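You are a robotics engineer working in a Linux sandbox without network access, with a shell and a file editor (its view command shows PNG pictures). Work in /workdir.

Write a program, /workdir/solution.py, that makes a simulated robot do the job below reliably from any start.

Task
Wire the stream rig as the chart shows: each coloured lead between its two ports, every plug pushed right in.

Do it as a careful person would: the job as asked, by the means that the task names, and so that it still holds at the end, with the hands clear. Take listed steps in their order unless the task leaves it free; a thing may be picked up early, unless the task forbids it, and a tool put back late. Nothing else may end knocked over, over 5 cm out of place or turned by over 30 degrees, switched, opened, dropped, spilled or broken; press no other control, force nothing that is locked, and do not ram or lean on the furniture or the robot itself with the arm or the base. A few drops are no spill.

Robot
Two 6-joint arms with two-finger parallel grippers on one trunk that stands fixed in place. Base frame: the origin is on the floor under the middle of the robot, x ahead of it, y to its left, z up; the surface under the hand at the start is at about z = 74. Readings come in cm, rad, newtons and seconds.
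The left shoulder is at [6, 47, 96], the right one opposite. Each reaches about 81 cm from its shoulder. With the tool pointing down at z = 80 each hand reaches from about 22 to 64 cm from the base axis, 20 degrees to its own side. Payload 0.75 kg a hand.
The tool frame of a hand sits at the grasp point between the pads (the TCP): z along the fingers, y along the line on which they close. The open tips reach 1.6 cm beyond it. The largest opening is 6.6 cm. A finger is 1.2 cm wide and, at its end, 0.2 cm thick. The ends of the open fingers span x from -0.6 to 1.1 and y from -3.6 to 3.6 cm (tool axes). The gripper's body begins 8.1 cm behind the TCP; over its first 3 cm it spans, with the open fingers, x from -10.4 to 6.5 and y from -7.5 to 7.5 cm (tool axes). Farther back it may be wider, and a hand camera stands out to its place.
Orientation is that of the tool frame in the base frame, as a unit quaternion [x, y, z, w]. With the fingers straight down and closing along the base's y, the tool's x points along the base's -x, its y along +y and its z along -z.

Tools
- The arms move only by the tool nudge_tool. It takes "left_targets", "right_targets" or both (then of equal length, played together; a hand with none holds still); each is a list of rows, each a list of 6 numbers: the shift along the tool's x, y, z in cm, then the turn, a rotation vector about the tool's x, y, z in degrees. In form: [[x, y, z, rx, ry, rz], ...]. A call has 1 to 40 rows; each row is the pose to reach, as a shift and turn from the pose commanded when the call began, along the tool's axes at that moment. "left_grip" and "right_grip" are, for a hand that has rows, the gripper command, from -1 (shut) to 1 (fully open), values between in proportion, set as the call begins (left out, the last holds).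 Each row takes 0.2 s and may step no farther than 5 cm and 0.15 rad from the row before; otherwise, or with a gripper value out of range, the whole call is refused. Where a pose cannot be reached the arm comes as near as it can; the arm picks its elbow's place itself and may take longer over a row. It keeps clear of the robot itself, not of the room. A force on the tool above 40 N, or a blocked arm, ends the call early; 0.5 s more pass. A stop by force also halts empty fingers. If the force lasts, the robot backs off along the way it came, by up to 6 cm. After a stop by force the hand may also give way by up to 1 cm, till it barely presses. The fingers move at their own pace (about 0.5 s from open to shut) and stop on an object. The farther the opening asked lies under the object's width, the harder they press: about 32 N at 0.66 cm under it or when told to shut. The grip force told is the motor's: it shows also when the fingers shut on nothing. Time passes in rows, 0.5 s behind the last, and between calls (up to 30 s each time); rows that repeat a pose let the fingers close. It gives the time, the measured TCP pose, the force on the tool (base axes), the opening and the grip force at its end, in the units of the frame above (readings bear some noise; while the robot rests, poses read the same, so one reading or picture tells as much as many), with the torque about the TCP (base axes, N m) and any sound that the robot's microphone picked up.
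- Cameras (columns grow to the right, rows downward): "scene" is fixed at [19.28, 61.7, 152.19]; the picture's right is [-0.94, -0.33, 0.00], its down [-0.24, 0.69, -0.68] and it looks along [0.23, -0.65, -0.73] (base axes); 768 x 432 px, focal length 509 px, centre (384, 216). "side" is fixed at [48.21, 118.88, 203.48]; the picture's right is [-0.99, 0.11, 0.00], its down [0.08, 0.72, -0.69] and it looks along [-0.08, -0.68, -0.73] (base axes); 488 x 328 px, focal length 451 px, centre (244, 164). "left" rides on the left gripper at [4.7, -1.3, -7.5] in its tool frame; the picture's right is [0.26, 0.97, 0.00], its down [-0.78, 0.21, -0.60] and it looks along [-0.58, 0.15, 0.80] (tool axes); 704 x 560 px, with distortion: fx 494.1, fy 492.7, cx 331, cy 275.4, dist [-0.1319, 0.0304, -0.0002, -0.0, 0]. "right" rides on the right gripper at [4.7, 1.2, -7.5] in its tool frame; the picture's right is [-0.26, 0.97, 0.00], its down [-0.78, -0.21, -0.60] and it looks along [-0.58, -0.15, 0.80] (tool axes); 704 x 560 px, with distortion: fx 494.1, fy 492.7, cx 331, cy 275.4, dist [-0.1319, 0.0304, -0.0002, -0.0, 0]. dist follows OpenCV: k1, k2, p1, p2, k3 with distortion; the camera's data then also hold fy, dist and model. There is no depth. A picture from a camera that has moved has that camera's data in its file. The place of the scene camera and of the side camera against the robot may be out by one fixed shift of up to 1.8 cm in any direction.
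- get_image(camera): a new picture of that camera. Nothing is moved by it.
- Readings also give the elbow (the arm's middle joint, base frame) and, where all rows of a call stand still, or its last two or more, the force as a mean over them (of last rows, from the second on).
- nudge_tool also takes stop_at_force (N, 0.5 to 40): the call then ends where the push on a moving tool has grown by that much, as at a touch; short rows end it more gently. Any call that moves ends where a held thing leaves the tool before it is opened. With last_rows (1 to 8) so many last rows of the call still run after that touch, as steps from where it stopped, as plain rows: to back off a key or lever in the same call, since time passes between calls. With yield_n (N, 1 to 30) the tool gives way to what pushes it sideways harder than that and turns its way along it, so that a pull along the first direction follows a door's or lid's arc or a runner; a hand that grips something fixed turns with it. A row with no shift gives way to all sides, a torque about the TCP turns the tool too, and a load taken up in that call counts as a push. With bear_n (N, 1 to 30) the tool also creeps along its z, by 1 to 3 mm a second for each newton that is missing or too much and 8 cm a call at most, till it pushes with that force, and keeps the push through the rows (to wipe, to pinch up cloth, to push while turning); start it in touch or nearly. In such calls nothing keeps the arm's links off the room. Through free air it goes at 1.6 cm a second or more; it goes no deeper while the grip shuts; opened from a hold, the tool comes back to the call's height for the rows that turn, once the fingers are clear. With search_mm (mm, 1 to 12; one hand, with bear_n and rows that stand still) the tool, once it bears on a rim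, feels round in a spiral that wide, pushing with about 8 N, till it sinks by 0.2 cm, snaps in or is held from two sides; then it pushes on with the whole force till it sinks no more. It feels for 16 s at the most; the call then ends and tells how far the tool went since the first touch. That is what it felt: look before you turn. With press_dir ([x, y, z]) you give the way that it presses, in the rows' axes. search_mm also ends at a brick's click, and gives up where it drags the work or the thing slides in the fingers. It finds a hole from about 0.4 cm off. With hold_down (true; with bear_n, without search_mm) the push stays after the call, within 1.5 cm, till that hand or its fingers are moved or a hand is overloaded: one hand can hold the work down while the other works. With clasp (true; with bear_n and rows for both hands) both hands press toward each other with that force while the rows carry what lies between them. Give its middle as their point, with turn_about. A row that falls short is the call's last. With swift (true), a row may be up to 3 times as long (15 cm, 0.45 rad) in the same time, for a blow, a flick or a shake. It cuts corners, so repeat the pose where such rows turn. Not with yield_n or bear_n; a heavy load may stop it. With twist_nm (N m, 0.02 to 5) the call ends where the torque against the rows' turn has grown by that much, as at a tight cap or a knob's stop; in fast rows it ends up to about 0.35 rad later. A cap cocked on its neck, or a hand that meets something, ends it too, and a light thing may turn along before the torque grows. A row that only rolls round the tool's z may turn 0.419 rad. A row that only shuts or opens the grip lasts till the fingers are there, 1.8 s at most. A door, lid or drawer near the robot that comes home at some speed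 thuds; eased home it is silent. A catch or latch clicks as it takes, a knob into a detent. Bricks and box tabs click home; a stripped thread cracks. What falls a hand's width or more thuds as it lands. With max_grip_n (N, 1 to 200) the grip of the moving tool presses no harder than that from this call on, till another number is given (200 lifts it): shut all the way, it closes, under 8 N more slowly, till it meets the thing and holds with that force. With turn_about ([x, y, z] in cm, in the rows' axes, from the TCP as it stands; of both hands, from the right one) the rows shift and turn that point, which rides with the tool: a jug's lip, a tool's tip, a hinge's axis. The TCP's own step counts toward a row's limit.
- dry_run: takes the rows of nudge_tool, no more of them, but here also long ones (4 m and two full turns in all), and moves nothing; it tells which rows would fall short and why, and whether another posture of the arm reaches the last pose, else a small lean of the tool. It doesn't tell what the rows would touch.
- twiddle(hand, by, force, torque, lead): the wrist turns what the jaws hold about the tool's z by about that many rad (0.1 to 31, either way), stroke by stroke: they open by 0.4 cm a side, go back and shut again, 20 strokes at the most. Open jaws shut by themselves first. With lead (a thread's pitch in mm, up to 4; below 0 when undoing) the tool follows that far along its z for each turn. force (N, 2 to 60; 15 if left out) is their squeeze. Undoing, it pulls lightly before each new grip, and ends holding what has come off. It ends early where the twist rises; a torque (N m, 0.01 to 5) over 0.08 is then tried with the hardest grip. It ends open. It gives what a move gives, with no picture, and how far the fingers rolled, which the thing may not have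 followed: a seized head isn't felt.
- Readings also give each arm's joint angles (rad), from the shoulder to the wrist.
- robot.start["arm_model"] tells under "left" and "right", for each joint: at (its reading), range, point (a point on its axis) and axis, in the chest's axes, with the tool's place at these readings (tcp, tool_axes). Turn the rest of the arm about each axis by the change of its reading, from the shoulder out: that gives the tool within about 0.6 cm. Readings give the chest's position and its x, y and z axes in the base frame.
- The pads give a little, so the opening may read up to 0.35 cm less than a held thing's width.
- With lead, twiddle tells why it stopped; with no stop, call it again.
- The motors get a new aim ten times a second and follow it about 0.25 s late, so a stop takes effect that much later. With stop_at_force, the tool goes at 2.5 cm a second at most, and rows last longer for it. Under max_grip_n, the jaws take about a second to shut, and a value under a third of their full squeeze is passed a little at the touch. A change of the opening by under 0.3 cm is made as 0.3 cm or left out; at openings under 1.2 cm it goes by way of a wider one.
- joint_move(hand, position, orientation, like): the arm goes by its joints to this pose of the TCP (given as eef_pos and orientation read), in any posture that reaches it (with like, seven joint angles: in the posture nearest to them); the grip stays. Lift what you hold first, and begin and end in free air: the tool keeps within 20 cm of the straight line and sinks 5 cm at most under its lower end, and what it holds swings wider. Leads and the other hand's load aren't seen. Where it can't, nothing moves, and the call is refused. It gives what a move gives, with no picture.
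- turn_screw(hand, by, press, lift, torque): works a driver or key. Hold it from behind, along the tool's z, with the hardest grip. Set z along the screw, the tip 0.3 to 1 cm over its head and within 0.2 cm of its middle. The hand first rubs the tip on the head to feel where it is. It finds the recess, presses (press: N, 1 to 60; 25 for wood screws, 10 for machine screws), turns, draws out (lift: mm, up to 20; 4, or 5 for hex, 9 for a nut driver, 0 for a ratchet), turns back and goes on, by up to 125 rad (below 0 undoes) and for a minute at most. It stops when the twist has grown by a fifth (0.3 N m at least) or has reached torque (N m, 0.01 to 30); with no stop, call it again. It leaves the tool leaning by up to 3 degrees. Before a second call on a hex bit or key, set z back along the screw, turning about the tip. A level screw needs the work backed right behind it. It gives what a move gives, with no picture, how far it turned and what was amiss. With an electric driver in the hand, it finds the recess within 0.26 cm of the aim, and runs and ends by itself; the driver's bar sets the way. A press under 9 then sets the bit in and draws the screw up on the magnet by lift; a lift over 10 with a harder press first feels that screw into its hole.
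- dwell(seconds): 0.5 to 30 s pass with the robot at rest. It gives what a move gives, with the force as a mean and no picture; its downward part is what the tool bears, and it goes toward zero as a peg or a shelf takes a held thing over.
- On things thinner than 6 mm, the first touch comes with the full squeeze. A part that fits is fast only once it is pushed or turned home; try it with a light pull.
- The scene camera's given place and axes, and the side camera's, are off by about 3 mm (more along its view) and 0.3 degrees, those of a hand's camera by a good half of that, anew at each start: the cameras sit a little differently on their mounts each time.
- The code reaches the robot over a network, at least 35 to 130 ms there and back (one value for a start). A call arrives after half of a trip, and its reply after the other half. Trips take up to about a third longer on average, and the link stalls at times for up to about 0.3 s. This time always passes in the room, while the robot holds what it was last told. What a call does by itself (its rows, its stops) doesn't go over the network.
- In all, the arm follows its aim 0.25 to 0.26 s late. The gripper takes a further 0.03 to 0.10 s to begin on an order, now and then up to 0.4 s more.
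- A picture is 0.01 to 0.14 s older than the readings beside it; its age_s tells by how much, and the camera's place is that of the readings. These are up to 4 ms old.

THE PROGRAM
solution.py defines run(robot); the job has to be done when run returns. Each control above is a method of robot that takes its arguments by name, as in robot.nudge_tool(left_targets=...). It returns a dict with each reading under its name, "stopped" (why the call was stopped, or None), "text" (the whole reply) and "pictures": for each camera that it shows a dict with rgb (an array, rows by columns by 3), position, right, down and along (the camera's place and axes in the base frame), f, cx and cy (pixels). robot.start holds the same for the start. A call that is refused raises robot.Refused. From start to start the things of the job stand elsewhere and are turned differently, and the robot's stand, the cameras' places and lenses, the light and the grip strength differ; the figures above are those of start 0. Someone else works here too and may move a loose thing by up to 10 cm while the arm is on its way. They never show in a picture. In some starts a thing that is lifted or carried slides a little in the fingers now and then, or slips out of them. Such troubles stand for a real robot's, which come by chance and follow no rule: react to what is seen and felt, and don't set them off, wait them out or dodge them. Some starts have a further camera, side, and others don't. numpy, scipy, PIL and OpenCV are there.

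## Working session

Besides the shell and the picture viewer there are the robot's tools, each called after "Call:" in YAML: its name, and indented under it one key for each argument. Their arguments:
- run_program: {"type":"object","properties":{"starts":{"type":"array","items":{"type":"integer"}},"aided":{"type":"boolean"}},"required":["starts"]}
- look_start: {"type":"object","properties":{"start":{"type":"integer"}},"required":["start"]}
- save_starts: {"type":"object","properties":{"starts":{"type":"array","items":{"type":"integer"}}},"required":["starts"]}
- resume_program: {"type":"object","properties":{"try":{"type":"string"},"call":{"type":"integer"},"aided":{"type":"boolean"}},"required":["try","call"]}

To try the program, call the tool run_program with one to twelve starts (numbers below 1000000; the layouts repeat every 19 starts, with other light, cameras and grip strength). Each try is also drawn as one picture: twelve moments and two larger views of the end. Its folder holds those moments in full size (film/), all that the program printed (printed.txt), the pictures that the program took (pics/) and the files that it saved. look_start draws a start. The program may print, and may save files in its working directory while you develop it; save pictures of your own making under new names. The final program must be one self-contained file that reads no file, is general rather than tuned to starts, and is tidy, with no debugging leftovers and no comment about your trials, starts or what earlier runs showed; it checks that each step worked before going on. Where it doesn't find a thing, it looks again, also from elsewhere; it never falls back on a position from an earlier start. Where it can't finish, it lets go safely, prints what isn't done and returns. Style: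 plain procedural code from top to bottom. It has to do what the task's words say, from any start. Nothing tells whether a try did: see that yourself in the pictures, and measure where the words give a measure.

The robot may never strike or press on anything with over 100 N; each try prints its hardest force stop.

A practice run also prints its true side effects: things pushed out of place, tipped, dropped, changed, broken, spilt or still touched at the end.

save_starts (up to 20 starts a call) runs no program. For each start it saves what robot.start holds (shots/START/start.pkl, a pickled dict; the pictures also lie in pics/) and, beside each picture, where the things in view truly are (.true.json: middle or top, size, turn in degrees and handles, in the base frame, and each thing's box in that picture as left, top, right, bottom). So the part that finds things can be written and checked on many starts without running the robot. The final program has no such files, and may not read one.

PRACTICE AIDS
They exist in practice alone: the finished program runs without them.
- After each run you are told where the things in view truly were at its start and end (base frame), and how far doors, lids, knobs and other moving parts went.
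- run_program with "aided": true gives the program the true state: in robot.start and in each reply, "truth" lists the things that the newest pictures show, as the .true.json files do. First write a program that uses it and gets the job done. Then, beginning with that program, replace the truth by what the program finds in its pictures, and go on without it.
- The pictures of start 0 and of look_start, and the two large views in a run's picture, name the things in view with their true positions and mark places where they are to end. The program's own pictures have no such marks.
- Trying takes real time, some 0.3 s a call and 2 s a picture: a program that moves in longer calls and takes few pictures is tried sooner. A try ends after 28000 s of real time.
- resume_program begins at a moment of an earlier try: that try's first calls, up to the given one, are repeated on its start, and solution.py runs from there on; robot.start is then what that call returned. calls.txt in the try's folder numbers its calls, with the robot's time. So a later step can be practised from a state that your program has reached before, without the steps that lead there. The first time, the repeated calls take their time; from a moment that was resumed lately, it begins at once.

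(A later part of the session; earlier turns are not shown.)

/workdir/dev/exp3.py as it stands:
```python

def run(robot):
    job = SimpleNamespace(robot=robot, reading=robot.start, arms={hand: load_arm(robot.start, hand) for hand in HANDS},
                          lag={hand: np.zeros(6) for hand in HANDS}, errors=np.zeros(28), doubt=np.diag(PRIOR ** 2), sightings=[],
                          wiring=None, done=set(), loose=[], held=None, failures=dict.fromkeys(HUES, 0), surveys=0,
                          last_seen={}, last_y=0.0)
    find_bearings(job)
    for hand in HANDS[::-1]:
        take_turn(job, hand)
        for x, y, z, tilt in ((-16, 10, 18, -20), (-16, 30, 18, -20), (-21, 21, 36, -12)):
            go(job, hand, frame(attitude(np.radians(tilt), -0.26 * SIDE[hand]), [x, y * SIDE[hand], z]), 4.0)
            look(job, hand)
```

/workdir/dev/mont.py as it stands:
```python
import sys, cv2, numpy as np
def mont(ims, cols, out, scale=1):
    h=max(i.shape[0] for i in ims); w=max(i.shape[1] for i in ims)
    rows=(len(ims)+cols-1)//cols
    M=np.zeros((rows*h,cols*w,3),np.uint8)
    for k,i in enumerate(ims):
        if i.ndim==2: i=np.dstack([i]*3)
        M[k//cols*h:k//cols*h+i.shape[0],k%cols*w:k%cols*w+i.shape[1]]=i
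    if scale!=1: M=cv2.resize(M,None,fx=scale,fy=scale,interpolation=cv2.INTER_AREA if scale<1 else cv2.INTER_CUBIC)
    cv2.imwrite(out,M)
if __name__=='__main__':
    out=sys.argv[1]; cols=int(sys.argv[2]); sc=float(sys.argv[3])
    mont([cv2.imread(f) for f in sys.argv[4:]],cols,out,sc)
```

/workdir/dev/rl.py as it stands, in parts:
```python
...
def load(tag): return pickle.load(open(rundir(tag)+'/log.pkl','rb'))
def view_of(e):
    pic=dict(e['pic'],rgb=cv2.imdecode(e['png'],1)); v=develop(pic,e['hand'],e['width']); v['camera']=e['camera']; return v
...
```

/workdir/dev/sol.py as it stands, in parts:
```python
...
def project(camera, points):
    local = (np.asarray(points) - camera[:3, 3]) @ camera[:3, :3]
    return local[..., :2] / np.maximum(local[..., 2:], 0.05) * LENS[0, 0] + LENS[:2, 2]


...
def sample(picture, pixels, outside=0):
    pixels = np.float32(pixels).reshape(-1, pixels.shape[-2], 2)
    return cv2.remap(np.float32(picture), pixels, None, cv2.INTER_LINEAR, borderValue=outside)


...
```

Call:
run_program:
  starts: [0,1,2,3,4,5,6,7,8,9,10,11]

```text
start 0: the program ran to its end; ended at 43 s after 31 calls; force stops 0; side effects: none; picture: runs/016_start0/film.png
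truly, at the start (base frame, cm): blue lead middle [37.8, 27.3, 74.3]; blue plug middle [48.5, 27.7, 74.7], turned -102.0 degrees; blue plug middle [47.5, 22.6, 74.7], turned -102.0 degrees; red lead middle [40.6, 9.5, 74.4]; red plug middle [48.3, 16.6, 74.5], turned -61.0 degrees; red plug middle [50.5, 11.9, 74.5], turned -60.0 degrees; black lead middle [33.3, 8.4, 74.6]; black plug middle [40.7, 15.9, 74.6], turned -58.0 degrees; black plug middle [42.4, 11.4, 74.7], turned -51.0 degrees; purple lead middle [34.3, 6.1, 74.5]; purple plug middle [43.9, 2.6, 74.6], turned -126.0 degrees; purple plug middle [41.9, -1.0, 74.6], turned -119.0 degrees; yellow lead middle [39.6, -10.2, 74.3]; yellow plug middle [49.6, -7.0, 74.7], turned -87.0 degrees; yellow plug middle [49.9, -12.1, 74.7], turned -87.0 degrees; orange lead middle [36.6, -17.0, 74.3]
truly, at the end (base frame, cm): blue lead middle [37.8, 27.3, 74.3]; blue plug middle [48.5, 27.7, 74.7], turned -102.0 degrees; blue plug middle [47.5, 22.6, 74.7], turned -102.0 degrees; red lead middle [40.6, 9.5, 74.4]; red plug middle [48.3, 16.6, 74.5], turned -61.0 degrees; red plug middle [50.5, 11.9, 74.5], turned -60.0 degrees; black lead middle [33.3, 8.4, 74.6]; black plug middle [40.7, 15.9, 74.6], turned -58.0 degrees; black plug middle [42.4, 11.4, 74.7], turned -51.0 degrees; purple lead middle [34.3, 6.1, 74.5]; purple plug middle [43.9, 2.6, 74.6], turned -126.0 degrees; purple plug middle [41.9, -1.0, 74.6], turned -119.0 degrees; yellow lead middle [39.6, -10.2, 74.3]; yellow plug middle [49.6, -7.0, 74.7], turned -87.0 degrees; yellow plug middle [49.9, -12.1, 74.7], turned -87.0 degrees; orange lead middle [36.6, -17.0, 74.3]
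real 47s cpu 10s pics 16 rss 317

start 1: the program ran to its end; ended at 43 s after 31 calls; force stops 0; side effects: none; picture: runs/016_start1/film.png
truly, at the start (base frame, cm): blue lead middle [33.4, 28.0, 74.3]; blue plug middle [44.0, 26.2, 74.7], turned -114.0 degrees; blue plug middle [41.9, 21.4, 74.7], turned -114.0 degrees; red lead middle [34.5, 16.2, 74.3]; red plug middle [44.5, 13.5, 74.5], turned -120.0 degrees; red plug middle [41.9, 9.0, 74.5], turned -120.0 degrees; black lead middle [30.7, 0.1, 74.3]; black plug middle [40.4, 3.3, 74.6], turned -86.0 degrees; black plug middle [40.8, -1.9, 74.6], turned -86.0 degrees; purple lead middle [29.0, -11.3, 74.3]; purple plug middle [38.5, -7.1, 74.5], turned -81.0 degrees; purple plug middle [39.4, -12.3, 74.5], turned -81.0 degrees; yellow lead middle [30.2, -23.5, 74.3]; yellow plug middle [38.7, -17.5, 74.7], turned -67.0 degrees; yellow plug middle [40.1, -21.1, 74.7], turned -63.0 degrees; orange lead middle [28.7, -33.0, 74.7]
truly, at the end (base frame, cm): blue lead middle [33.4, 28.0, 74.3]; blue plug middle [44.0, 26.2, 74.7], turned -114.0 degrees; blue plug middle [41.9, 21.4, 74.7], turned -114.0 degrees; red lead middle [34.5, 16.2, 74.3]; red plug middle [44.5, 13.5, 74.5], turned -120.0 degrees; red plug middle [41.9, 9.0, 74.5], turned -120.0 degrees; black lead middle [30.7, 0.1, 74.3]; black plug middle [40.4, 3.3, 74.6], turned -86.0 degrees; black plug middle [40.8, -1.9, 74.6], turned -86.0 degrees; purple lead middle [29.0, -11.3, 74.3]; purple plug middle [38.5, -7.1, 74.5], turned -81.0 degrees; purple plug middle [39.4, -12.3, 74.5], turned -81.0 degrees; yellow lead middle [30.2, -23.5, 74.3]; yellow plug middle [38.7, -17.5, 74.7], turned -67.0 degrees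; yellow plug middle [40.1, -21.1, 74.7], turned -63.0 degrees; orange lead middle [28.7, -33.0, 74.7]
real 54s cpu 10s pics 16 rss 317

start 2: the program crashed; ended at 37 s after 25 calls; force stops 0; side effects: none; picture: runs/016_start2/film.png
truly, at the start (base frame, cm): blue lead middle [34.5, 26.9, 74.3]; blue plug middle [45.0, 28.6, 74.7], turned -95.0 degrees; blue plug middle [44.6, 23.4, 74.7], turned -95.0 degrees; red lead middle [39.9, 16.7, 74.3]; red plug middle [50.3, 16.5, 74.5], turned -106.0 degrees; red plug middle [48.9, 11.5, 74.5], turned -106.0 degrees; black lead middle [39.3, 3.1, 74.3]; black plug middle [49.5, 3.5, 74.6], turned -103.0 degrees; black plug middle [48.4, -1.6, 74.6], turned -103.0 degrees; purple lead middle [33.9, -11.0, 74.3]; purple plug middle [44.1, -8.0, 74.5], turned -84.0 degrees; purple plug middle [43.9, -13.6, 74.8], turned -90.0 degrees; yellow lead middle [40.5, -16.6, 74.4]; yellow plug middle [50.7, -18.8, 74.7], turned -117.0 degrees; yellow plug middle [48.4, -23.5, 74.7], turned -117.0 degrees; orange lead middle [35.6, -32.0, 74.3]
truly, at the end (base frame, cm): blue lead middle [34.5, 26.9, 74.3]; blue plug middle [45.0, 28.6, 74.7], turned -95.0 degrees; blue plug middle [44.6, 23.4, 74.7], turned -95.0 degrees; red lead middle [39.9, 16.7, 74.3]; red plug middle [50.3, 16.5, 74.5], turned -106.0 degrees; red plug middle [48.9, 11.5, 74.5], turned -106.0 degrees; black lead middle [39.3, 3.1, 74.3]; black plug middle [49.5, 3.5, 74.6], turned -103.0 degrees; black plug middle [48.4, -1.6, 74.6], turned -103.0 degrees; purple lead middle [33.9, -11.0, 74.3]; purple plug middle [44.1, -8.0, 74.5], turned -84.0 degrees; purple plug middle [43.9, -13.6, 74.8], turned -90.0 degrees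; yellow lead middle [40.5, -16.6, 74.4]; yellow plug middle [50.7, -18.8, 74.7], turned -117.0 degrees; yellow plug middle [48.4, -23.5, 74.7], turned -117.0 degrees; orange lead middle [35.6, -32.0, 74.3]
real 46s cpu 9s pics 13 rss 314
Traceback (most recent call last):
  File "solution.py", line 1106, in _run
    try: _main(robot)
         ~~~~~^^^^^^^
  File "solution.py", line 1053, in run
    go(job, hand, frame(attitude(np.radians(tilt), -0.26 * SIDE[hand]), [x, y * SIDE[hand], z]), 4.0)
    ~~^^^^^^^^^^^^^^^^^^^^^^^^^^^^^^^^^^^^^^^^^^^^^^^^^^^^^^^^^^^^^^^^^^^^^^^^^^^^^^^^^^^^^^^^^^^^^^^
  File "solution.py", line 472, in go
    angles = angles_for(job, hand, goal)
  File "solution.py", line 466, in angles_for
    raise Amiss(f"the {hand} hand can't reach {goal[:3, 3].round(1)}")
<run_path>.Amiss: the left hand can't reach [-16.  10.  18.]

start 3: the program ran to its end; ended at 43 s after 31 calls; force stops 0; side effects: none; picture: runs/016_start3/film.png
truly, at the start (base frame, cm): blue lead middle [34.9, 37.3, 74.3]; blue plug middle [45.3, 34.6, 74.7], turned -118.0 degrees; blue plug middle [42.8, 30.0, 74.7], turned -118.0 degrees; red lead middle [33.3, 17.5, 74.3]; red plug middle [43.5, 19.4, 74.5], turned -94.0 degrees; red plug middle [43.1, 14.2, 74.5], turned -94.0 degrees; black lead middle [26.1, 9.2, 74.4]; black plug middle [36.5, 10.1, 74.6], turned -100.0 degrees; black plug middle [35.1, 4.1, 74.7], turned -105.0 degrees; purple lead middle [36.1, 3.9, 74.3]; purple plug middle [46.5, 4.3, 74.5], turned -102.0 degrees; purple plug middle [45.4, -0.8, 74.5], turned -102.0 degrees; yellow lead middle [33.6, -4.3, 74.3]; yellow plug middle [43.8, -6.4, 74.7], turned -116.0 degrees; yellow plug middle [41.6, -11.1, 74.7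], turned -116.0 degrees; orange lead middle [28.6, -20.6, 74.3]
truly, at the end (base frame, cm): blue lead middle [34.9, 37.3, 74.3]; blue plug middle [45.3, 34.6, 74.7], turned -118.0 degrees; blue plug middle [42.8, 30.0, 74.7], turned -118.0 degrees; red lead middle [33.3, 17.5, 74.3]; red plug middle [43.5, 19.4, 74.5], turned -94.0 degrees; red plug middle [43.1, 14.2, 74.5], turned -94.0 degrees; black lead middle [26.1, 9.2, 74.4]; black plug middle [36.5, 10.1, 74.6], turned -100.0 degrees; black plug middle [35.1, 4.1, 74.7], turned -105.0 degrees; purple lead middle [36.1, 3.9, 74.3]; purple plug middle [46.5, 4.3, 74.5], turned -102.0 degrees; purple plug middle [45.4, -0.8, 74.5], turned -102.0 degrees; yellow lead middle [33.6, -4.3, 74.3]; yellow plug middle [43.8, -6.4, 74.7], turned -116.0 degrees; yellow plug middle [41.6, -11.1, 74.7], turned -116.0 degrees; orange lead middle [28.6, -20.6, 74.3]
real 48s cpu 10s pics 16 rss 315

start 4: the program ran to its end; ended at 45 s after 31 calls; force stops 0; side effects: none; picture: runs/016_start4/film.png
truly, at the start (base frame, cm): blue lead middle [39.7, 26.7, 74.5]; blue plug middle [47.6, 26.3, 74.7], turned -75.0 degrees; blue plug middle [48.9, 21.3, 74.7], turned -76.0 degrees; red lead middle [31.1, 28.1, 74.3]; red plug middle [40.9, 24.6, 74.5], turned -125.0 degrees; red plug middle [37.9, 20.3, 74.5], turned -125.0 degrees; black lead middle [35.6, 8.4, 74.3]; black plug middle [44.3, 13.8, 74.6], turned -73.0 degrees; black plug middle [45.8, 8.8, 74.6], turned -73.0 degrees; purple lead middle [34.4, 0.5, 74.4]; purple plug middle [44.8, 2.0, 74.5], turned -95.0 degrees; purple plug middle [44.1, -3.2, 74.6], turned -96.0 degrees; yellow lead middle [41.4, -2.0, 74.3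]; yellow plug middle [51.6, 0.4, 74.7], turned -91.0 degrees; yellow plug middle [51.5, -4.8, 74.7], turned -91.0 degrees; orange lead middle [39.2, -19.0, 74.3]
truly, at the end (base frame, cm): blue lead middle [39.7, 26.7, 74.5]; blue plug middle [47.6, 26.3, 74.7], turned -75.0 degrees; blue plug middle [48.9, 21.3, 74.7], turned -76.0 degrees; red lead middle [31.1, 28.1, 74.3]; red plug middle [40.9, 24.6, 74.5], turned -125.0 degrees; red plug middle [37.9, 20.3, 74.5], turned -125.0 degrees; black lead middle [35.6, 8.4, 74.3]; black plug middle [44.3, 13.8, 74.6], turned -73.0 degrees; black plug middle [45.8, 8.8, 74.6], turned -73.0 degrees; purple lead middle [34.4, 0.5, 74.4]; purple plug middle [44.8, 2.0, 74.5], turned -95.0 degrees; purple plug middle [44.1, -3.2, 74.6], turned -96.0 degrees; yellow lead middle [41.4, -2.0, 74.3]; yellow plug middle [51.6, 0.4, 74.7], turned -91.0 degrees; yellow plug middle [51.5, -4.8, 74.7], turned -91.0 degrees; orange lead middle [39.2, -19.0, 74.3]
real 59s cpu 11s pics 16 rss 313

start 5: the program ran to its end; ended at 45 s after 31 calls; force stops 0; side effects: none; picture: runs/016_start5/film.png
truly, at the start (base frame, cm): blue lead middle [41.1, 30.8, 74.3]; blue plug middle [49.5, 37.4, 74.7], turned -66.0 degrees; blue plug middle [51.6, 32.6, 74.7], turned -66.0 degrees; red lead middle [37.6, 22.8, 74.3]; red plug middle [47.2, 26.8, 74.5], turned -82.0 degrees; red plug middle [47.8, 21.6, 74.5], turned -83.0 degrees; black lead middle [41.2, 10.0, 74.4]; black plug middle [50.6, 15.6, 74.6], turned -70.0 degrees; black plug middle [50.7, 10.3, 74.6], turned -68.0 degrees; purple lead middle [38.9, 3.4, 74.5]; purple plug middle [49.2, 4.2, 74.5], turned -101.0 degrees; purple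 plug middle [48.5, -1.0, 74.5], turned -99.0 degrees; yellow lead middle [38.0, -7.1, 74.3]; yellow plug middle [48.2, -4.6, 74.7], turned -91.0 degrees; yellow plug middle [48.1, -9.8, 74.7], turned -91.0 degrees; orange lead middle [29.2, -21.2, 74.3]
truly, at the end (base frame, cm): blue lead middle [41.1, 30.8, 74.3]; blue plug middle [49.5, 37.4, 74.7], turned -66.0 degrees; blue plug middle [51.6, 32.6, 74.7], turned -66.0 degrees; red lead middle [37.6, 22.8, 74.3]; red plug middle [47.2, 26.8, 74.5], turned -82.0 degrees; red plug middle [47.8, 21.6, 74.5], turned -83.0 degrees; black lead middle [41.2, 10.0, 74.4]; black plug middle [50.6, 15.6, 74.6], turned -70.0 degrees; black plug middle [50.7, 10.3, 74.6], turned -68.0 degrees; purple lead middle [38.9, 3.4, 74.5]; purple plug middle [49.2, 4.2, 74.5], turned -101.0 degrees; purple plug middle [48.5, -1.0, 74.5], turned -99.0 degrees; yellow lead middle [38.0, -7.1, 74.3]; yellow plug middle [48.2, -4.6, 74.7], turned -91.0 degrees; yellow plug middle [48.1, -9.8, 74.7], turned -91.0 degrees; orange lead middle [29.2, -21.2, 74.3]
real 54s cpu 10s pics 16 rss 317

start 6: the program ran to its end; ended at 45 s after 31 calls; force stops 0; side effects: none; picture: runs/016_start6/film.png
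truly, at the start (base frame, cm): blue lead middle [26.9, 25.7, 74.3]; blue plug middle [37.2, 28.8, 74.7], turned -88.0 degrees; blue plug middle [37.4, 23.6, 74.7], turned -88.0 degrees; red lead middle [35.7, 31.2, 74.4]; red plug middle [46.0, 31.4, 74.5], turned -104.0 degrees; red plug middle [44.7, 26.3, 74.5], turned -104.0 degrees; black lead middle [36.1, 16.0, 74.3]; black plug middle [46.1, 18.4, 74.6], turned -91.0 degrees; black plug middle [46.0, 13.2, 74.6], turned -91.0 degrees; purple lead middle [34.4, 2.6, 74.3]; purple plug middle [43.5, 7.6, 74.5], turned -75.0 degrees; purple plug middle [44.8, 2.6, 74.5], turned -75.0 degrees; yellow lead middle [27.2, -1.0, 74.4]; yellow plug middle [37.6, -2.1, 74.7], turned -108.0 degrees; yellow plug middle [35.8, -7.0, 74.7], turned -112.0 degrees; orange lead middle [33.9, -10.4, 74.3]
truly, at the end (base frame, cm): blue lead middle [26.9, 25.7, 74.3]; blue plug middle [37.2, 28.8, 74.7], turned -88.0 degrees; blue plug middle [37.4, 23.6, 74.7], turned -88.0 degrees; red lead middle [35.7, 31.2, 74.4]; red plug middle [46.0, 31.4, 74.5], turned -104.0 degrees; red plug middle [44.7, 26.3, 74.5], turned -104.0 degrees; black lead middle [36.1, 16.0, 74.3]; black plug middle [46.1, 18.4, 74.6], turned -91.0 degrees; black plug middle [46.0, 13.2, 74.6], turned -91.0 degrees; purple lead middle [34.4, 2.6, 74.3]; purple plug middle [43.5, 7.6, 74.5], turned -75.0 degrees; purple plug middle [44.8, 2.6, 74.5], turned -75.0 degrees; yellow lead middle [27.2, -1.0, 74.4]; yellow plug middle [37.6, -2.1, 74.7], turned -108.0 degrees; yellow plug middle [35.8, -7.0, 74.7], turned -112.0 degrees; orange lead middle [33.9, -10.4, 74.3]
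real 47s cpu 10s pics 16 rss 315

start 7: the program ran to its end; ended at 44 s after 31 calls; force stops 0; side effects: none; picture: runs/016_start7/film.png
truly, at the start (base frame, cm): blue lead middle [29.9, 28.9, 74.3]; blue plug middle [40.5, 30.0, 74.7], turned -98.0 degrees; blue plug middle [39.8, 24.8, 74.7], turned -98.0 degrees; red lead middle [36.7, 16.8, 74.3]; red plug middle [46.9, 18.9, 74.5], turned -93.0 degrees; red plug middle [46.6, 13.7, 74.5], turned -93.0 degrees; black lead middle [33.7, 8.2, 74.3]; black plug middle [43.9, 9.5, 74.6], turned -98.0 degrees; black plug middle [43.2, 4.3, 74.6], turned -98.0 degrees; purple lead middle [34.0, 0.0, 74.4]; purple plug middle [44.2, -2.4, 74.5], turned -118.0 degrees; purple plug middle [41.3, -7.6, 74.6], turned -122.0 degrees; yellow lead middle [40.0, -8.3, 74.3]; yellow plug middle [50.4, -9.3, 74.7], turned -111.0 degrees; yellow plug middle [48.7, -14.2, 74.7], turned -110.0 degrees; orange lead middle [32.4, -23.7, 74.3]
truly, at the end (base frame, cm): blue lead middle [29.9, 28.9, 74.3]; blue plug middle [40.5, 30.0, 74.7], turned -98.0 degrees; blue plug middle [39.8, 24.8, 74.7], turned -98.0 degrees; red lead middle [36.7, 16.8, 74.3]; red plug middle [46.9, 18.9, 74.5], turned -93.0 degrees; red plug middle [46.6, 13.7, 74.5], turned -93.0 degrees; black lead middle [33.7, 8.2, 74.3]; black plug middle [43.9, 9.5, 74.6], turned -98.0 degrees; black plug middle [43.2, 4.3, 74.6], turned -98.0 degrees; purple lead middle [34.0, 0.0, 74.4]; purple plug middle [44.2, -2.4, 74.5], turned -118.0 degrees; purple plug middle [41.3, -7.6, 74.6], turned -122.0 degrees; yellow lead middle [40.0, -8.3, 74.3]; yellow plug middle [50.4, -9.3, 74.7], turned -111.0 degrees; yellow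 plug middle [48.7, -14.2, 74.7], turned -110.0 degrees; orange lead middle [32.4, -23.7, 74.3]
real 59s cpu 11s pics 16 rss 315

start 8: the program ran to its end; ended at 44 s after 31 calls; force stops 0; side effects: none; picture: runs/016_start8/film.png
truly, at the start (base frame, cm): blue lead middle [35.4, 29.9, 74.3]; blue plug middle [46.1, 29.6, 74.7], turned -106.0 degrees; blue plug middle [44.7, 24.6, 74.7], turned -106.0 degrees; red lead middle [34.2, 11.9, 74.3]; red plug middle [43.3, 16.7, 74.5], turned -75.0 degrees; red plug middle [44.6, 11.7, 74.5], turned -75.0 degrees; black lead middle [26.0, 2.8, 74.4]; black plug middle [34.9, 8.2, 74.6], turned -72.0 degrees; black plug middle [35.9, 3.5, 74.7], turned -70.0 degrees; purple lead middle [36.0, 3.6, 74.3]; purple plug middle [46.0, 6.7, 74.5], turned -87.0 degrees; purple plug middle [46.2, 1.5, 74.5], turned -87.0 degrees; yellow lead middle [33.9, -16.7, 74.3]; yellow plug middle [42.2, -10.3, 74.7], turned -66.0 degrees; yellow plug middle [44.3, -15.1, 74.7], turned -66.0 degrees; orange lead middle [31.6, -24.3, 74.3]
truly, at the end (base frame, cm): blue lead middle [35.4, 29.9, 74.3]; blue plug middle [46.1, 29.6, 74.7], turned -106.0 degrees; blue plug middle [44.7, 24.6, 74.7], turned -106.0 degrees; red lead middle [34.2, 11.9, 74.3]; red plug middle [43.3, 16.7, 74.5], turned -75.0 degrees; red plug middle [44.6, 11.7, 74.5], turned -75.0 degrees; black lead middle [26.0, 2.8, 74.4]; black plug middle [34.9, 8.2, 74.6], turned -72.0 degrees; black plug middle [35.9, 3.5, 74.7], turned -70.0 degrees; purple lead middle [36.0, 3.6, 74.3]; purple plug middle [46.0, 6.7, 74.5], turned -87.0 degrees; purple plug middle [46.2, 1.5, 74.5], turned -87.0 degrees; yellow lead middle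 [33.9, -16.7, 74.3]; yellow plug middle [42.2, -10.3, 74.7], turned -66.0 degrees; yellow plug middle [44.3, -15.1, 74.7], turned -66.0 degrees; orange lead middle [31.6, -24.3, 74.3]
real 58s cpu 10s pics 16 rss 313

start 9: the program ran to its end; ended at 42 s after 31 calls; force stops 0; side effects: none; picture: runs/016_start9/film.png
truly, at the start (base frame, cm): blue lead middle [33.6, 20.3, 74.3]; blue plug middle [41.9, 27.1, 74.7], turned -65.0 degrees; blue plug middle [44.1, 22.4, 74.7], turned -65.0 degrees; red lead middle [32.9, 10.1, 74.3]; red plug middle [41.2, 16.2, 74.5], turned -68.0 degrees; red plug middle [43.1, 11.4, 74.5], turned -68.0 degrees; black lead middle [35.6, -2.1, 74.3]; black plug middle [43.8, 4.0, 74.6], turned -67.0 degrees; black plug middle [45.7, -0.8, 74.6], turned -71.0 degrees; purple lead middle [31.5, -7.6, 74.4]; purple plug middle [41.4, -7.5, 74.6], turned -103.0 degrees; purple plug middle [41.6, -10.3, 74.5], turned -95.0 degrees; yellow lead middle [35.1, -15.0, 74.3]; yellow plug middle [45.5, -16.8, 74.7], turned -113.0 degrees; yellow plug middle [43.1, -21.4, 74.7], turned -114.0 degrees; orange lead middle [27.6, -34.9, 74.3]
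truly, at the end (base frame, cm): blue lead middle [33.6, 20.3, 74.3]; blue plug middle [41.9, 27.1, 74.7], turned -65.0 degrees; blue plug middle [44.1, 22.4, 74.7], turned -65.0 degrees; red lead middle [32.9, 10.1, 74.3]; red plug middle [41.2, 16.2, 74.5], turned -68.0 degrees; red plug middle [43.1, 11.4, 74.5], turned -68.0 degrees; black lead middle [35.6, -2.1, 74.3]; black plug middle [43.8, 4.0, 74.6], turned -67.0 degrees; black plug middle [45.7, -0.8, 74.6], turned -71.0 degrees; purple lead middle [31.5, -7.6, 74.4]; purple plug middle [41.4, -7.5, 74.6], turned -103.0 degrees; purple plug middle [41.6, -10.3, 74.5], turned -95.0 degrees; yellow lead middle [35.1, -15.0, 74.3]; yellow plug middle [45.5, -16.8, 74.7], turned -113.0 degrees; yellow plug middle [43.1, -21.4, 74.7], turned -114.0 degrees; orange lead middle [27.6, -34.9, 74.3]
real 55s cpu 10s pics 16 rss 316

start 10: the program ran to its end; ended at 45 s after 31 calls; force stops 0; side effects: none; picture: runs/016_start10/film.png
truly, at the start (base frame, cm): blue lead middle [32.1, 33.0, 74.3]; blue plug middle [42.6, 30.6, 74.7], turned -117.0 degrees; blue plug middle [40.2, 26.0, 74.7], turned -117.0 degrees; red lead middle [31.1, 19.9, 74.3]; red plug middle [41.4, 18.3, 74.5], turned -113.0 degrees; red plug middle [39.3, 13.6, 74.5], turned -113.0 degrees; black lead middle [31.2, 4.7, 74.4]; black plug middle [40.9, 8.0, 74.7], turned -86.0 degrees; black plug middle [41.2, 2.8, 74.6], turned -86.0 degrees; purple lead middle [41.2, 7.8, 74.3]; purple plug middle [51.5, 7.3, 74.5], turned -107.0 degrees; purple plug middle [50.0, 2.3, 74.5], turned -107.0 degrees; yellow lead middle [40.3, -11.4, 74.3]; yellow plug middle [48.2, -4.7, 74.7], turned -64.0 degrees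; yellow plug middle [50.5, -9.3, 74.7], turned -64.0 degrees; orange lead middle [36.5, -26.5, 74.3]
truly, at the end (base frame, cm): blue lead middle [32.1, 33.0, 74.3]; blue plug middle [42.6, 30.6, 74.7], turned -117.0 degrees; blue plug middle [40.2, 26.0, 74.7], turned -117.0 degrees; red lead middle [31.1, 19.9, 74.3]; red plug middle [41.4, 18.3, 74.5], turned -113.0 degrees; red plug middle [39.3, 13.6, 74.5], turned -113.0 degrees; black lead middle [31.2, 4.7, 74.4]; black plug middle [40.9, 8.0, 74.7], turned -86.0 degrees; black plug middle [41.2, 2.8, 74.6], turned -86.0 degrees; purple lead middle [41.2, 7.8, 74.3]; purple plug middle [51.5, 7.3, 74.5], turned -107.0 degrees; purple plug middle [50.0, 2.3, 74.5], turned -107.0 degrees; yellow lead middle [40.3, -11.4, 74.3]; yellow plug middle [48.2, -4.7, 74.7], turned -64.0 degrees; yellow plug middle [50.5, -9.3, 74.7], turned -64.0 degrees; orange lead middle [36.5, -26.5, 74.3]
real 60s cpu 11s pics 16 rss 316

start 11: the program ran to its end; ended at 44 s after 31 calls; force stops 0; side effects: none; picture: runs/016_start11/film.png
truly, at the start (base frame, cm): blue lead middle [35.9, 25.9, 74.3]; blue plug middle [43.9, 33.2, 74.7], turned -62.0 degrees; blue plug middle [46.1, 28.5, 74.7], turned -61.0 degrees; red lead middle [32.3, 18.9, 74.4]; red plug middle [42.0, 22.7, 74.6], turned -83.0 degrees; red plug middle [42.7, 17.4, 74.5], turned -85.0 degrees; black lead middle [37.6, 6.5, 74.3]; black plug middle [46.5, 11.3, 74.6], turned -76.0 degrees; black plug middle [47.8, 6.3, 74.6], turned -76.0 degrees; purple lead middle [39.7, -0.7, 74.3]; purple plug middle [50.0, 0.8, 74.5], turned -97.0 degrees; purple plug middle [49.4, -4.4, 74.5], turned -97.0 degrees; yellow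 lead middle [39.9, -13.7, 74.3]; yellow plug middle [49.5, -9.5, 74.7], turned -80.0 degrees; yellow plug middle [50.4, -14.6, 74.7], turned -80.0 degrees; orange lead middle [28.4, -17.0, 74.3]
truly, at the end (base frame, cm): blue lead middle [35.9, 25.9, 74.3]; blue plug middle [43.9, 33.2, 74.7], turned -62.0 degrees; blue plug middle [46.1, 28.5, 74.7], turned -61.0 degrees; red lead middle [32.3, 18.9, 74.4]; red plug middle [42.0, 22.7, 74.6], turned -83.0 degrees; red plug middle [42.7, 17.4, 74.5], turned -85.0 degrees; black lead middle [37.6, 6.5, 74.3]; black plug middle [46.5, 11.3, 74.6], turned -76.0 degrees; black plug middle [47.8, 6.3, 74.6], turned -76.0 degrees; purple lead middle [39.7, -0.7, 74.3]; purple plug middle [50.0, 0.8, 74.5], turned -97.0 degrees; purple plug middle [49.4, -4.4, 74.5], turned -97.0 degrees; yellow lead middle [39.9, -13.7, 74.3]; yellow plug middle [49.5, -9.5, 74.7], turned -80.0 degrees; yellow plug middle [50.4, -14.6, 74.7], turned -80.0 degrees; orange lead middle [28.4, -17.0, 74.3]
real 49s cpu 10s pics 16 rss 316
```

```bash
cd /workdir; tail -qn1 runs/016_*/printed.txt
```

```text
real 47s cpu 10s pics 16 rss 317
real 54s cpu 10s pics 16 rss 317
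real 60s cpu 11s pics 16 rss 316
real 49s cpu 10s pics 16 rss 316
<run_path>.Amiss: the left hand can't reach [-16.  10.  18.]
real 48s cpu 10s pics 16 rss 315
real 59s cpu 11s pics 16 rss 313
real 54s cpu 10s pics 16 rss 317
real 47s cpu 10s pics 16 rss 315
real 59s cpu 11s pics 16 rss 315
real 58s cpu 10s pics 16 rss 313
real 55s cpu 10s pics 16 rss 316
```

```bash
cd /workdir; sed -i 's/((-16, 10, 18, -20), (-16, 30, 18, -20), (-21, 21, 36, -12))/((-18, 13, 18, -17), (-16, 30, 18, -20), (-21, 21, 36, -12))/' dev/exp3.py; (cat dev/sol.py dev/exp3.py src/debug_tail.py) > solution.py; python3 dev/rl.py 016_start0 3 0.62 - 10 11 12 13 14 15
```

```text
(no output)
```

Call:
run_program:
  starts: [2,12,13,14,15,16,17,18]

```text
start 2: the program ran to its end; ended at 43 s after 31 calls; force stops 0; side effects: none; picture: runs/017_start2/film.png
truly, at the start (base frame, cm): blue lead middle [34.5, 26.9, 74.3]; blue plug middle [45.0, 28.6, 74.7], turned -95.0 degrees; blue plug middle [44.6, 23.4, 74.7], turned -95.0 degrees; red lead middle [39.9, 16.7, 74.3]; red plug middle [50.3, 16.5, 74.5], turned -106.0 degrees; red plug middle [48.9, 11.5, 74.5], turned -106.0 degrees; black lead middle [39.3, 3.1, 74.3]; black plug middle [49.5, 3.5, 74.6], turned -103.0 degrees; black plug middle [48.4, -1.6, 74.6], turned -103.0 degrees; purple lead middle [33.9, -11.0, 74.3]; purple plug middle [44.1, -8.0, 74.5], turned -84.0 degrees; purple plug middle [43.9, -13.6, 74.8], turned -90.0 degrees; yellow lead middle [40.5, -16.6, 74.4]; yellow plug middle [50.7, -18.8, 74.7], turned -117.0 degrees; yellow plug middle [48.4, -23.5, 74.7], turned -117.0 degrees; orange lead middle [35.6, -32.0, 74.3]
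truly, at the end (base frame, cm): blue lead middle [34.5, 26.9, 74.3]; blue plug middle [45.0, 28.6, 74.7], turned -95.0 degrees; blue plug middle [44.6, 23.4, 74.7], turned -95.0 degrees; red lead middle [39.9, 16.7, 74.3]; red plug middle [50.3, 16.5, 74.5], turned -106.0 degrees; red plug middle [48.9, 11.5, 74.5], turned -106.0 degrees; black lead middle [39.3, 3.1, 74.3]; black plug middle [49.5, 3.5, 74.6], turned -103.0 degrees; black plug middle [48.4, -1.6, 74.6], turned -103.0 degrees; purple lead middle [33.9, -11.0, 74.3]; purple plug middle [44.1, -8.0, 74.5], turned -84.0 degrees; purple plug middle [43.9, -13.6, 74.8], turned -90.0 degrees; yellow lead middle [40.5, -16.6, 74.4]; yellow plug middle [50.7, -18.8, 74.7], turned -117.0 degrees; yellow plug middle [48.4, -23.5, 74.7], turned -117.0 degrees; orange lead middle [35.6, -32.0, 74.3]
real 43s cpu 9s pics 16 rss 312

start 12: the program ran to its end; ended at 41 s after 31 calls; force stops 0; side effects: none; picture: runs/017_start12/film.png
truly, at the start (base frame, cm): blue lead middle [35.1, 38.5, 74.3]; blue plug middle [45.6, 40.7, 74.7], turned -92.0 degrees; blue plug middle [45.4, 35.5, 74.7], turned -92.0 degrees; red lead middle [36.7, 22.5, 74.4]; red plug middle [46.2, 27.0, 74.5], turned -79.0 degrees; red plug middle [46.9, 21.9, 74.5], turned -78.0 degrees; black lead middle [38.8, 16.1, 74.4]; black plug middle [48.8, 14.6, 74.6], turned -113.0 degrees; black plug middle [47.2, 10.3, 74.6], turned -112.0 degrees; purple lead middle [34.9, -0.3, 74.3]; purple plug middle [44.1, 4.5, 74.5], turned -77.0 degrees; purple plug middle [45.3, -0.6, 74.5], turned -77.0 degrees; yellow lead middle [36.4, -8.2, 74.3]; yellow plug middle [46.7, -6.5, 74.7], turned -95.0 degrees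; yellow plug middle [46.2, -11.7, 74.7], turned -95.0 degrees; orange lead middle [38.8, -16.0, 74.3]
truly, at the end (base frame, cm): blue lead middle [35.1, 38.5, 74.3]; blue plug middle [45.6, 40.7, 74.7], turned -92.0 degrees; blue plug middle [45.4, 35.5, 74.7], turned -92.0 degrees; red lead middle [36.7, 22.5, 74.4]; red plug middle [46.2, 27.0, 74.5], turned -79.0 degrees; red plug middle [46.9, 21.9, 74.5], turned -78.0 degrees; black lead middle [38.8, 16.1, 74.4]; black plug middle [48.8, 14.6, 74.6], turned -113.0 degrees; black plug middle [47.2, 10.3, 74.6], turned -112.0 degrees; purple lead middle [34.9, -0.3, 74.3]; purple plug middle [44.1, 4.5, 74.5], turned -77.0 degrees; purple plug middle [45.3, -0.6, 74.5], turned -77.0 degrees; yellow lead middle [36.4, -8.2, 74.3]; yellow plug middle [46.7, -6.5, 74.7], turned -95.0 degrees; yellow plug middle [46.2, -11.7, 74.7], turned -95.0 degrees; orange lead middle [38.8, -16.0, 74.3]
real 40s cpu 9s pics 16 rss 315

start 13: the program ran to its end; ended at 41 s after 31 calls; force stops 0; side effects: none; picture: runs/017_start13/film.png
truly, at the start (base frame, cm): blue lead middle [35.2, 26.7, 74.3]; blue plug middle [45.0, 31.0, 74.7], turned -80.0 degrees; blue plug middle [45.9, 25.9, 74.7], turned -80.0 degrees; red lead middle [28.5, 12.1, 74.3]; red plug middle [38.9, 12.5, 74.5], turned -103.0 degrees; red plug middle [37.7, 7.4, 74.5], turned -103.0 degrees; black lead middle [35.2, 0.5, 74.3]; black plug middle [44.4, 5.0, 74.6], turned -79.0 degrees; black plug middle [45.4, -0.1, 74.6], turned -79.0 degrees; purple lead middle [31.2, -14.6, 74.5]; purple plug middle [38.8, -7.4, 74.5], turned -59.0 degrees; purple plug middle [40.9, -11.6, 74.6], turned -57.0 degrees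; yellow lead middle [31.9, -18.8, 74.3]; yellow plug middle [42.6, -17.7, 74.7], turned -96.0 degrees; yellow plug middle [41.0, -24.0, 74.7], turned -104.0 degrees; orange lead middle [25.5, -32.7, 74.3]
truly, at the end (base frame, cm): blue lead middle [35.2, 26.7, 74.3]; blue plug middle [45.0, 31.0, 74.7], turned -80.0 degrees; blue plug middle [45.9, 25.9, 74.7], turned -80.0 degrees; red lead middle [28.5, 12.1, 74.3]; red plug middle [38.9, 12.5, 74.5], turned -103.0 degrees; red plug middle [37.7, 7.4, 74.5], turned -103.0 degrees; black lead middle [35.2, 0.5, 74.3]; black plug middle [44.4, 5.0, 74.6], turned -79.0 degrees; black plug middle [45.4, -0.1, 74.6], turned -79.0 degrees; purple lead middle [31.2, -14.6, 74.5]; purple plug middle [38.8, -7.4, 74.5], turned -59.0 degrees; purple plug middle [40.9, -11.6, 74.6], turned -57.0 degrees; yellow lead middle [31.9, -18.8, 74.3]; yellow plug middle [42.6, -17.7, 74.7], turned -96.0 degrees; yellow plug middle [41.0, -24.0, 74.7], turned -104.0 degrees; orange lead middle [25.5, -32.7, 74.3]
real 43s cpu 9s pics 16 rss 317

start 14: the program ran to its end; ended at 42 s after 31 calls; force stops 0; side effects: none; picture: runs/017_start14/film.png
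truly, at the start (base frame, cm): blue lead middle [31.2, 36.1, 74.3]; blue plug middle [41.8, 36.7, 74.7], turned -101.0 degrees; blue plug middle [40.9, 31.6, 74.7], turned -101.0 degrees; red lead middle [40.9, 18.4, 74.3]; red plug middle [49.7, 23.8, 74.5], turned -72.0 degrees; red plug middle [51.3, 18.9, 74.5], turned -72.0 degrees; black lead middle [34.3, 9.8, 74.3]; black plug middle [43.1, 15.1, 74.6], turned -74.0 degrees; black plug middle [44.5, 10.1, 74.6], turned -74.0 degrees; purple lead middle [35.1, 1.3, 74.3]; purple plug middle [45.0, 4.4, 74.5], turned -87.0 degrees; purple plug middle [45.3, -0.8, 74.5], turned -87.0 degrees; yellow lead middle [36.2, -6.6, 74.3]; yellow plug middle [46.5, -4.5, 74.7], turned -93.0 degrees; yellow plug middle [46.2, -9.7, 74.7], turned -93.0 degrees; orange lead middle [39.2, -22.1, 74.3]
truly, at the end (base frame, cm): blue lead middle [31.2, 36.1, 74.3]; blue plug middle [41.8, 36.7, 74.7], turned -101.0 degrees; blue plug middle [40.9, 31.6, 74.7], turned -101.0 degrees; red lead middle [40.9, 18.4, 74.3]; red plug middle [49.7, 23.8, 74.5], turned -72.0 degrees; red plug middle [51.3, 18.9, 74.5], turned -72.0 degrees; black lead middle [34.3, 9.8, 74.3]; black plug middle [43.1, 15.1, 74.6], turned -74.0 degrees; black plug middle [44.5, 10.1, 74.6], turned -74.0 degrees; purple lead middle [35.1, 1.3, 74.3]; purple plug middle [45.0, 4.4, 74.5], turned -87.0 degrees; purple plug middle [45.3, -0.8, 74.5], turned -87.0 degrees; yellow lead middle [36.2, -6.6, 74.3]; yellow plug middle [46.5, -4.5, 74.7], turned -93.0 degrees; yellow plug middle [46.2, -9.7, 74.7], turned -93.0 degrees; orange lead middle [39.2, -22.1, 74.3]
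real 44s cpu 9s pics 16 rss 316

start 15: the program ran to its end; ended at 42 s after 31 calls; force stops 0; side effects: none; picture: runs/017_start15/film.png
truly, at the start (base frame, cm): blue lead middle [36.3, 17.8, 74.3]; blue plug middle [46.6, 16.0, 74.7], turned -109.0 degrees; blue plug middle [44.9, 11.1, 74.7], turned -109.0 degrees; red lead middle [25.1, 7.6, 74.3]; red plug middle [33.1, 14.3, 74.5], turned -65.0 degrees; red plug middle [35.3, 9.6, 74.5], turned -65.0 degrees; black lead middle [35.3, 5.3, 74.3]; black plug middle [45.9, 5.0, 74.6], turned -126.0 degrees; black plug middle [42.8, 0.8, 74.6], turned -126.0 degrees; purple lead middle [28.4, -9.6, 74.3]; purple plug middle [38.6, -7.4, 74.5], turned -92.0 degrees; purple plug middle [38.4, -12.6, 74.5], turned -92.0 degrees; yellow lead middle [26.8, -17.8, 74.3]; yellow plug middle [37.2, -17.0, 74.7], turned -100.0 degrees; yellow plug middle [36.3, -22.1, 74.7], turned -100.0 degrees; orange lead middle [25.3, -36.1, 74.3]
truly, at the end (base frame, cm): blue lead middle [36.3, 17.8, 74.3]; blue plug middle [46.6, 16.0, 74.7], turned -109.0 degrees; blue plug middle [44.9, 11.1, 74.7], turned -109.0 degrees; red lead middle [25.1, 7.6, 74.3]; red plug middle [33.1, 14.3, 74.5], turned -65.0 degrees; red plug middle [35.3, 9.6, 74.5], turned -65.0 degrees; black lead middle [35.3, 5.3, 74.3]; black plug middle [45.9, 5.0, 74.6], turned -126.0 degrees; black plug middle [42.8, 0.8, 74.6], turned -126.0 degrees; purple lead middle [28.4, -9.6, 74.3]; purple plug middle [38.6, -7.4, 74.5], turned -92.0 degrees; purple plug middle [38.4, -12.6, 74.5], turned -92.0 degrees; yellow lead middle [26.8, -17.8, 74.3]; yellow plug middle [37.2, -17.0, 74.7], turned -100.0 degrees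; yellow plug middle [36.3, -22.1, 74.7], turned -100.0 degrees; orange lead middle [25.3, -36.1, 74.3]
real 46s cpu 10s pics 16 rss 317

start 16: the program ran to its end; ended at 42 s after 31 calls; force stops 0; side effects: none; picture: runs/017_start16/film.png
truly, at the start (base frame, cm): blue lead middle [39.7, 34.0, 74.3]; blue plug middle [50.4, 33.6, 74.7], turned -106.0 degrees; blue plug middle [48.9, 28.6, 74.7], turned -106.0 degrees; red lead middle [32.8, 17.7, 74.3]; red plug middle [41.6, 23.0, 74.5], turned -72.0 degrees; red plug middle [43.2, 18.2, 74.5], turned -77.0 degrees; black lead middle [41.4, 12.9, 74.3]; black plug middle [51.4, 14.6, 74.6], turned -95.0 degrees; black plug middle [51.0, 9.5, 74.6], turned -95.0 degrees; purple lead middle [35.0, 0.3, 74.3]; purple plug middle [45.1, 3.0, 74.5], turned -89.0 degrees; purple plug middle [45.2, -2.2, 74.5], turned -89.0 degrees; yellow lead middle [38.7, -9.2, 74.3]; yellow plug middle [49.0, -7.5, 74.7], turned -95.0 degrees; yellow plug middle [48.6, -12.7, 74.7], turned -95.0 degrees; orange lead middle [38.7, -16.1, 74.3]
truly, at the end (base frame, cm): blue lead middle [39.7, 34.0, 74.3]; blue plug middle [50.4, 33.6, 74.7], turned -106.0 degrees; blue plug middle [48.9, 28.6, 74.7], turned -106.0 degrees; red lead middle [32.8, 17.7, 74.3]; red plug middle [41.6, 23.0, 74.5], turned -72.0 degrees; red plug middle [43.2, 18.2, 74.5], turned -77.0 degrees; black lead middle [41.4, 12.9, 74.3]; black plug middle [51.4, 14.6, 74.6], turned -95.0 degrees; black plug middle [51.0, 9.5, 74.6], turned -95.0 degrees; purple lead middle [35.0, 0.3, 74.3]; purple plug middle [45.1, 3.0, 74.5], turned -89.0 degrees; purple plug middle [45.2, -2.2, 74.5], turned -89.0 degrees;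 yellow lead middle [38.7, -9.2, 74.3]; yellow plug middle [49.0, -7.5, 74.7], turned -95.0 degrees; yellow plug middle [48.6, -12.7, 74.7], turned -95.0 degrees; orange lead middle [38.7, -16.1, 74.3]
real 45s cpu 9s pics 16 rss 315

start 17: the program ran to its end; ended at 44 s after 31 calls; force stops 0; side effects: none; picture: runs/017_start17/film.png
truly, at the start (base frame, cm): blue lead middle [41.1, 33.5, 74.3]; blue plug middle [48.9, 40.8, 74.7], turned -61.0 degrees; blue plug middle [51.4, 36.2, 74.7], turned -61.0 degrees; red lead middle [31.7, 26.9, 74.3]; red plug middle [42.1, 27.0, 74.5], turned -102.0 degrees; red plug middle [40.9, 22.0, 74.5], turned -104.0 degrees; black lead middle [33.8, 12.7, 74.3]; black plug middle [43.2, 16.6, 74.6], turned -83.0 degrees; black plug middle [43.9, 11.4, 74.6], turned -83.0 degrees; purple lead middle [39.0, 4.3, 74.3]; purple plug middle [48.9, 7.3, 74.5], turned -87.0 degrees; purple plug middle [49.2, 2.1, 74.5], turned -87.0 degrees; yellow lead middle [38.2, -13.8, 74.3]; yellow plug middle [45.5, -6.4, 74.7], turned -59.0 degrees; yellow plug middle [48.2, -10.8, 74.7], turned -59.0 degrees; orange lead middle [39.1, -24.6, 74.3]
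truly, at the end (base frame, cm): blue lead middle [41.1, 33.5, 74.3]; blue plug middle [48.9, 40.8, 74.7], turned -61.0 degrees; blue plug middle [51.4, 36.2, 74.7], turned -61.0 degrees; red lead middle [31.7, 26.9, 74.3]; red plug middle [42.1, 27.0, 74.5], turned -102.0 degrees; red plug middle [40.9, 22.0, 74.5], turned -104.0 degrees; black lead middle [33.8, 12.7, 74.3]; black plug middle [43.2, 16.6, 74.6], turned -83.0 degrees; black plug middle [43.9, 11.4, 74.6], turned -83.0 degrees; purple lead middle [39.0, 4.3, 74.3]; purple plug middle [48.9, 7.3, 74.5], turned -87.0 degrees; purple plug middle [49.2, 2.1, 74.5], turned -87.0 degrees; yellow lead middle [38.2, -13.8, 74.3]; yellow plug middle [45.5, -6.4, 74.7], turned -59.0 degrees; yellow plug middle [48.2, -10.8, 74.7], turned -59.0 degrees; orange lead middle [39.1, -24.6, 74.3]
real 45s cpu 10s pics 16 rss 316

start 18: the program ran to its end; ended at 42 s after 31 calls; force stops 0; side effects: none; picture: runs/017_start18/film.png
truly, at the start (base frame, cm): blue lead middle [35.9, 40.1, 74.3]; blue plug middle [46.6, 38.9, 74.7], turned -110.0 degrees; blue plug middle [44.8, 34.1, 74.7], turned -110.0 degrees; red lead middle [38.3, 21.3, 74.3]; red plug middle [47.1, 25.9, 74.5], turned -80.0 degrees; red plug middle [49.0, 21.1, 74.5], turned -78.0 degrees; black lead middle [36.7, 17.1, 74.5]; black plug middle [46.6, 14.5, 74.6], turned -119.0 degrees; black plug middle [44.0, 10.0, 74.6], turned -119.0 degrees; purple lead middle [37.5, 7.0, 74.3]; purple plug middle [47.5, 4.3, 74.5], turned -119.0 degrees; purple plug middle [45.0, -0.2, 74.5], turned -119.0 degrees; yellow lead middle [36.9, -3.2, 74.3]; yellow plug middle [47.1, -5.5, 74.7], turned -117.0 degrees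; yellow plug middle [44.8, -10.1, 74.7], turned -117.0 degrees; orange lead middle [38.8, -19.7, 74.3]
truly, at the end (base frame, cm): blue lead middle [35.9, 40.1, 74.3]; blue plug middle [46.6, 38.9, 74.7], turned -110.0 degrees; blue plug middle [44.8, 34.1, 74.7], turned -110.0 degrees; red lead middle [38.3, 21.3, 74.3]; red plug middle [47.1, 25.9, 74.5], turned -80.0 degrees; red plug middle [49.0, 21.1, 74.5], turned -78.0 degrees; black lead middle [36.7, 17.1, 74.5]; black plug middle [46.6, 14.5, 74.6], turned -119.0 degrees; black plug middle [44.0, 10.0, 74.6], turned -119.0 degrees; purple lead middle [37.5, 7.0, 74.3]; purple plug middle [47.5, 4.3, 74.5], turned -119.0 degrees; purple plug middle [45.0, -0.2, 74.5], turned -119.0 degrees; yellow lead middle [36.9, -3.2, 74.3]; yellow plug middle [47.1, -5.5, 74.7], turned -117.0 degrees; yellow plug middle [44.8, -10.1, 74.7], turned -117.0 degrees; orange lead middle [38.8, -19.7, 74.3]
real 43s cpu 9s pics 16 rss 314
```

View /workdir/view/a.png

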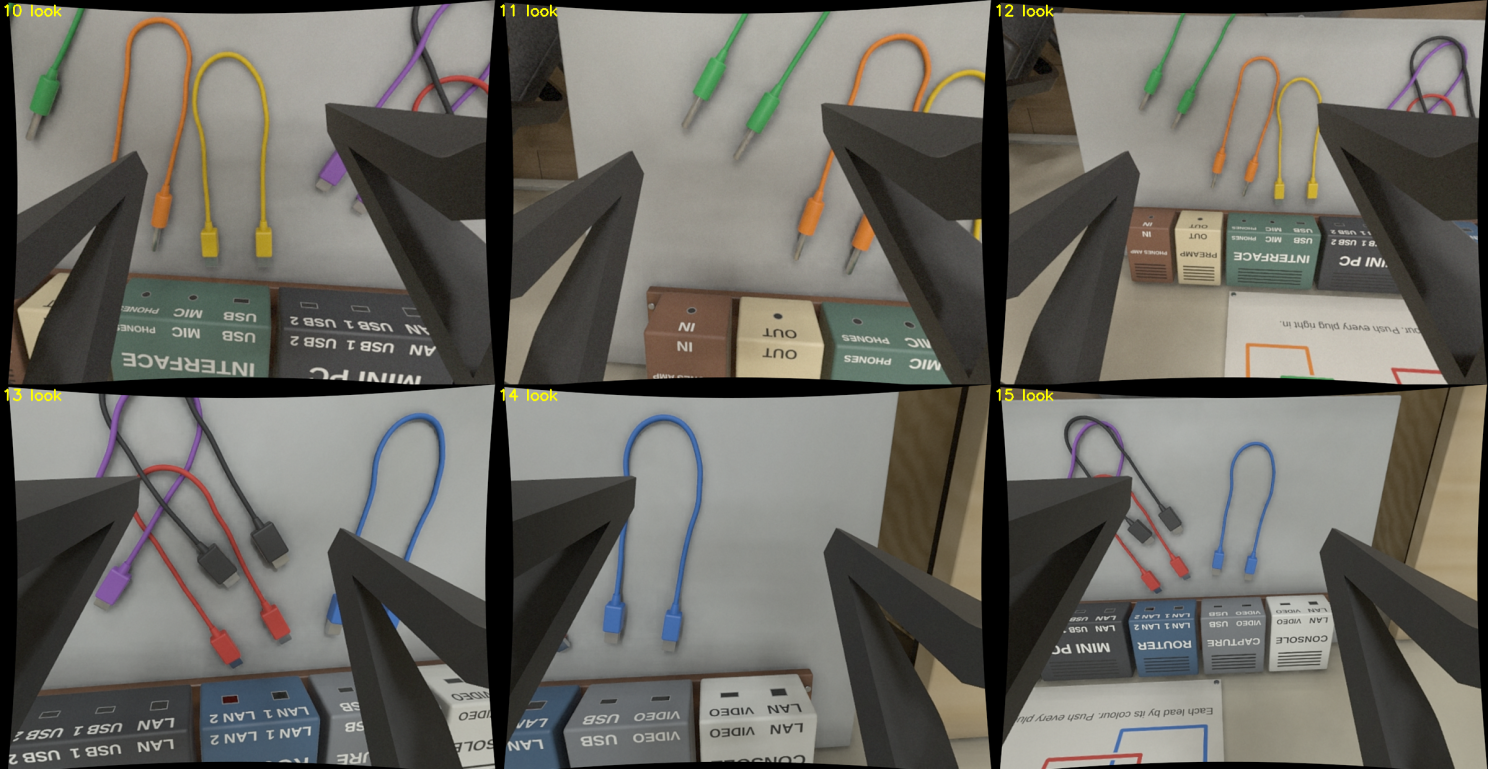

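```bash
cd /workdir/dev; cat > t_x.py <<'E'
from rl import *
def top(L,ids,y0,x0=-16,w=22,res=.058,z=.5):
    X,Y=np.meshgrid(np.arange(x0+w/2,x0-w/2,-res),np.arange(y0+w/2,y0-w/2,-res),indexing='ij'); P=np.dstack([X,Y,X*0+z]); out=np.zeros(X.shape+(3,),np.float32); best=np.zeros(X.shape)
    for k in ids:
        v=view_of(L[k]); px=np.float32(project(v['camera'],P)); ray=P-v['camera'][:3,3]
        q=(sample(v['free'],px)>.99)*abs(ray[...,2])/np.linalg.norm(ray,axis=2)**2*((ray@v['camera'][:3,2])>1)
        if not (q>0).any(): continue
        im=cv2.remap(v['rgb'],px,None,cv2.INTER_CUBIC); im=im*150/np.percentile(im[q>0],70); m=q>best; out[m]=im[m]; best[m]=q[m]
    return np.uint8(np.clip(out[...,::-1],0,255)).copy()
ims=[]
for a in sys.argv[1:]:
    s,y=a.split(':'); L=load('01[67]_start'+s); im=top(L,range(10,len(L)),float(y)); cv2.putText(im,a,(3,16),0,.6,(0,255,255),2); ims.append(im)
mont(ims,4,'/workdir/view/a.png',1)
E
python3 t_x.py 0:8 2:-6 3:6 4:27 4:0 5:5 6:22 6:-7 7:-3 8:10 9:0 10:11 11:26 11:-13 12:18 13:-10
```

```text
(no output)
```

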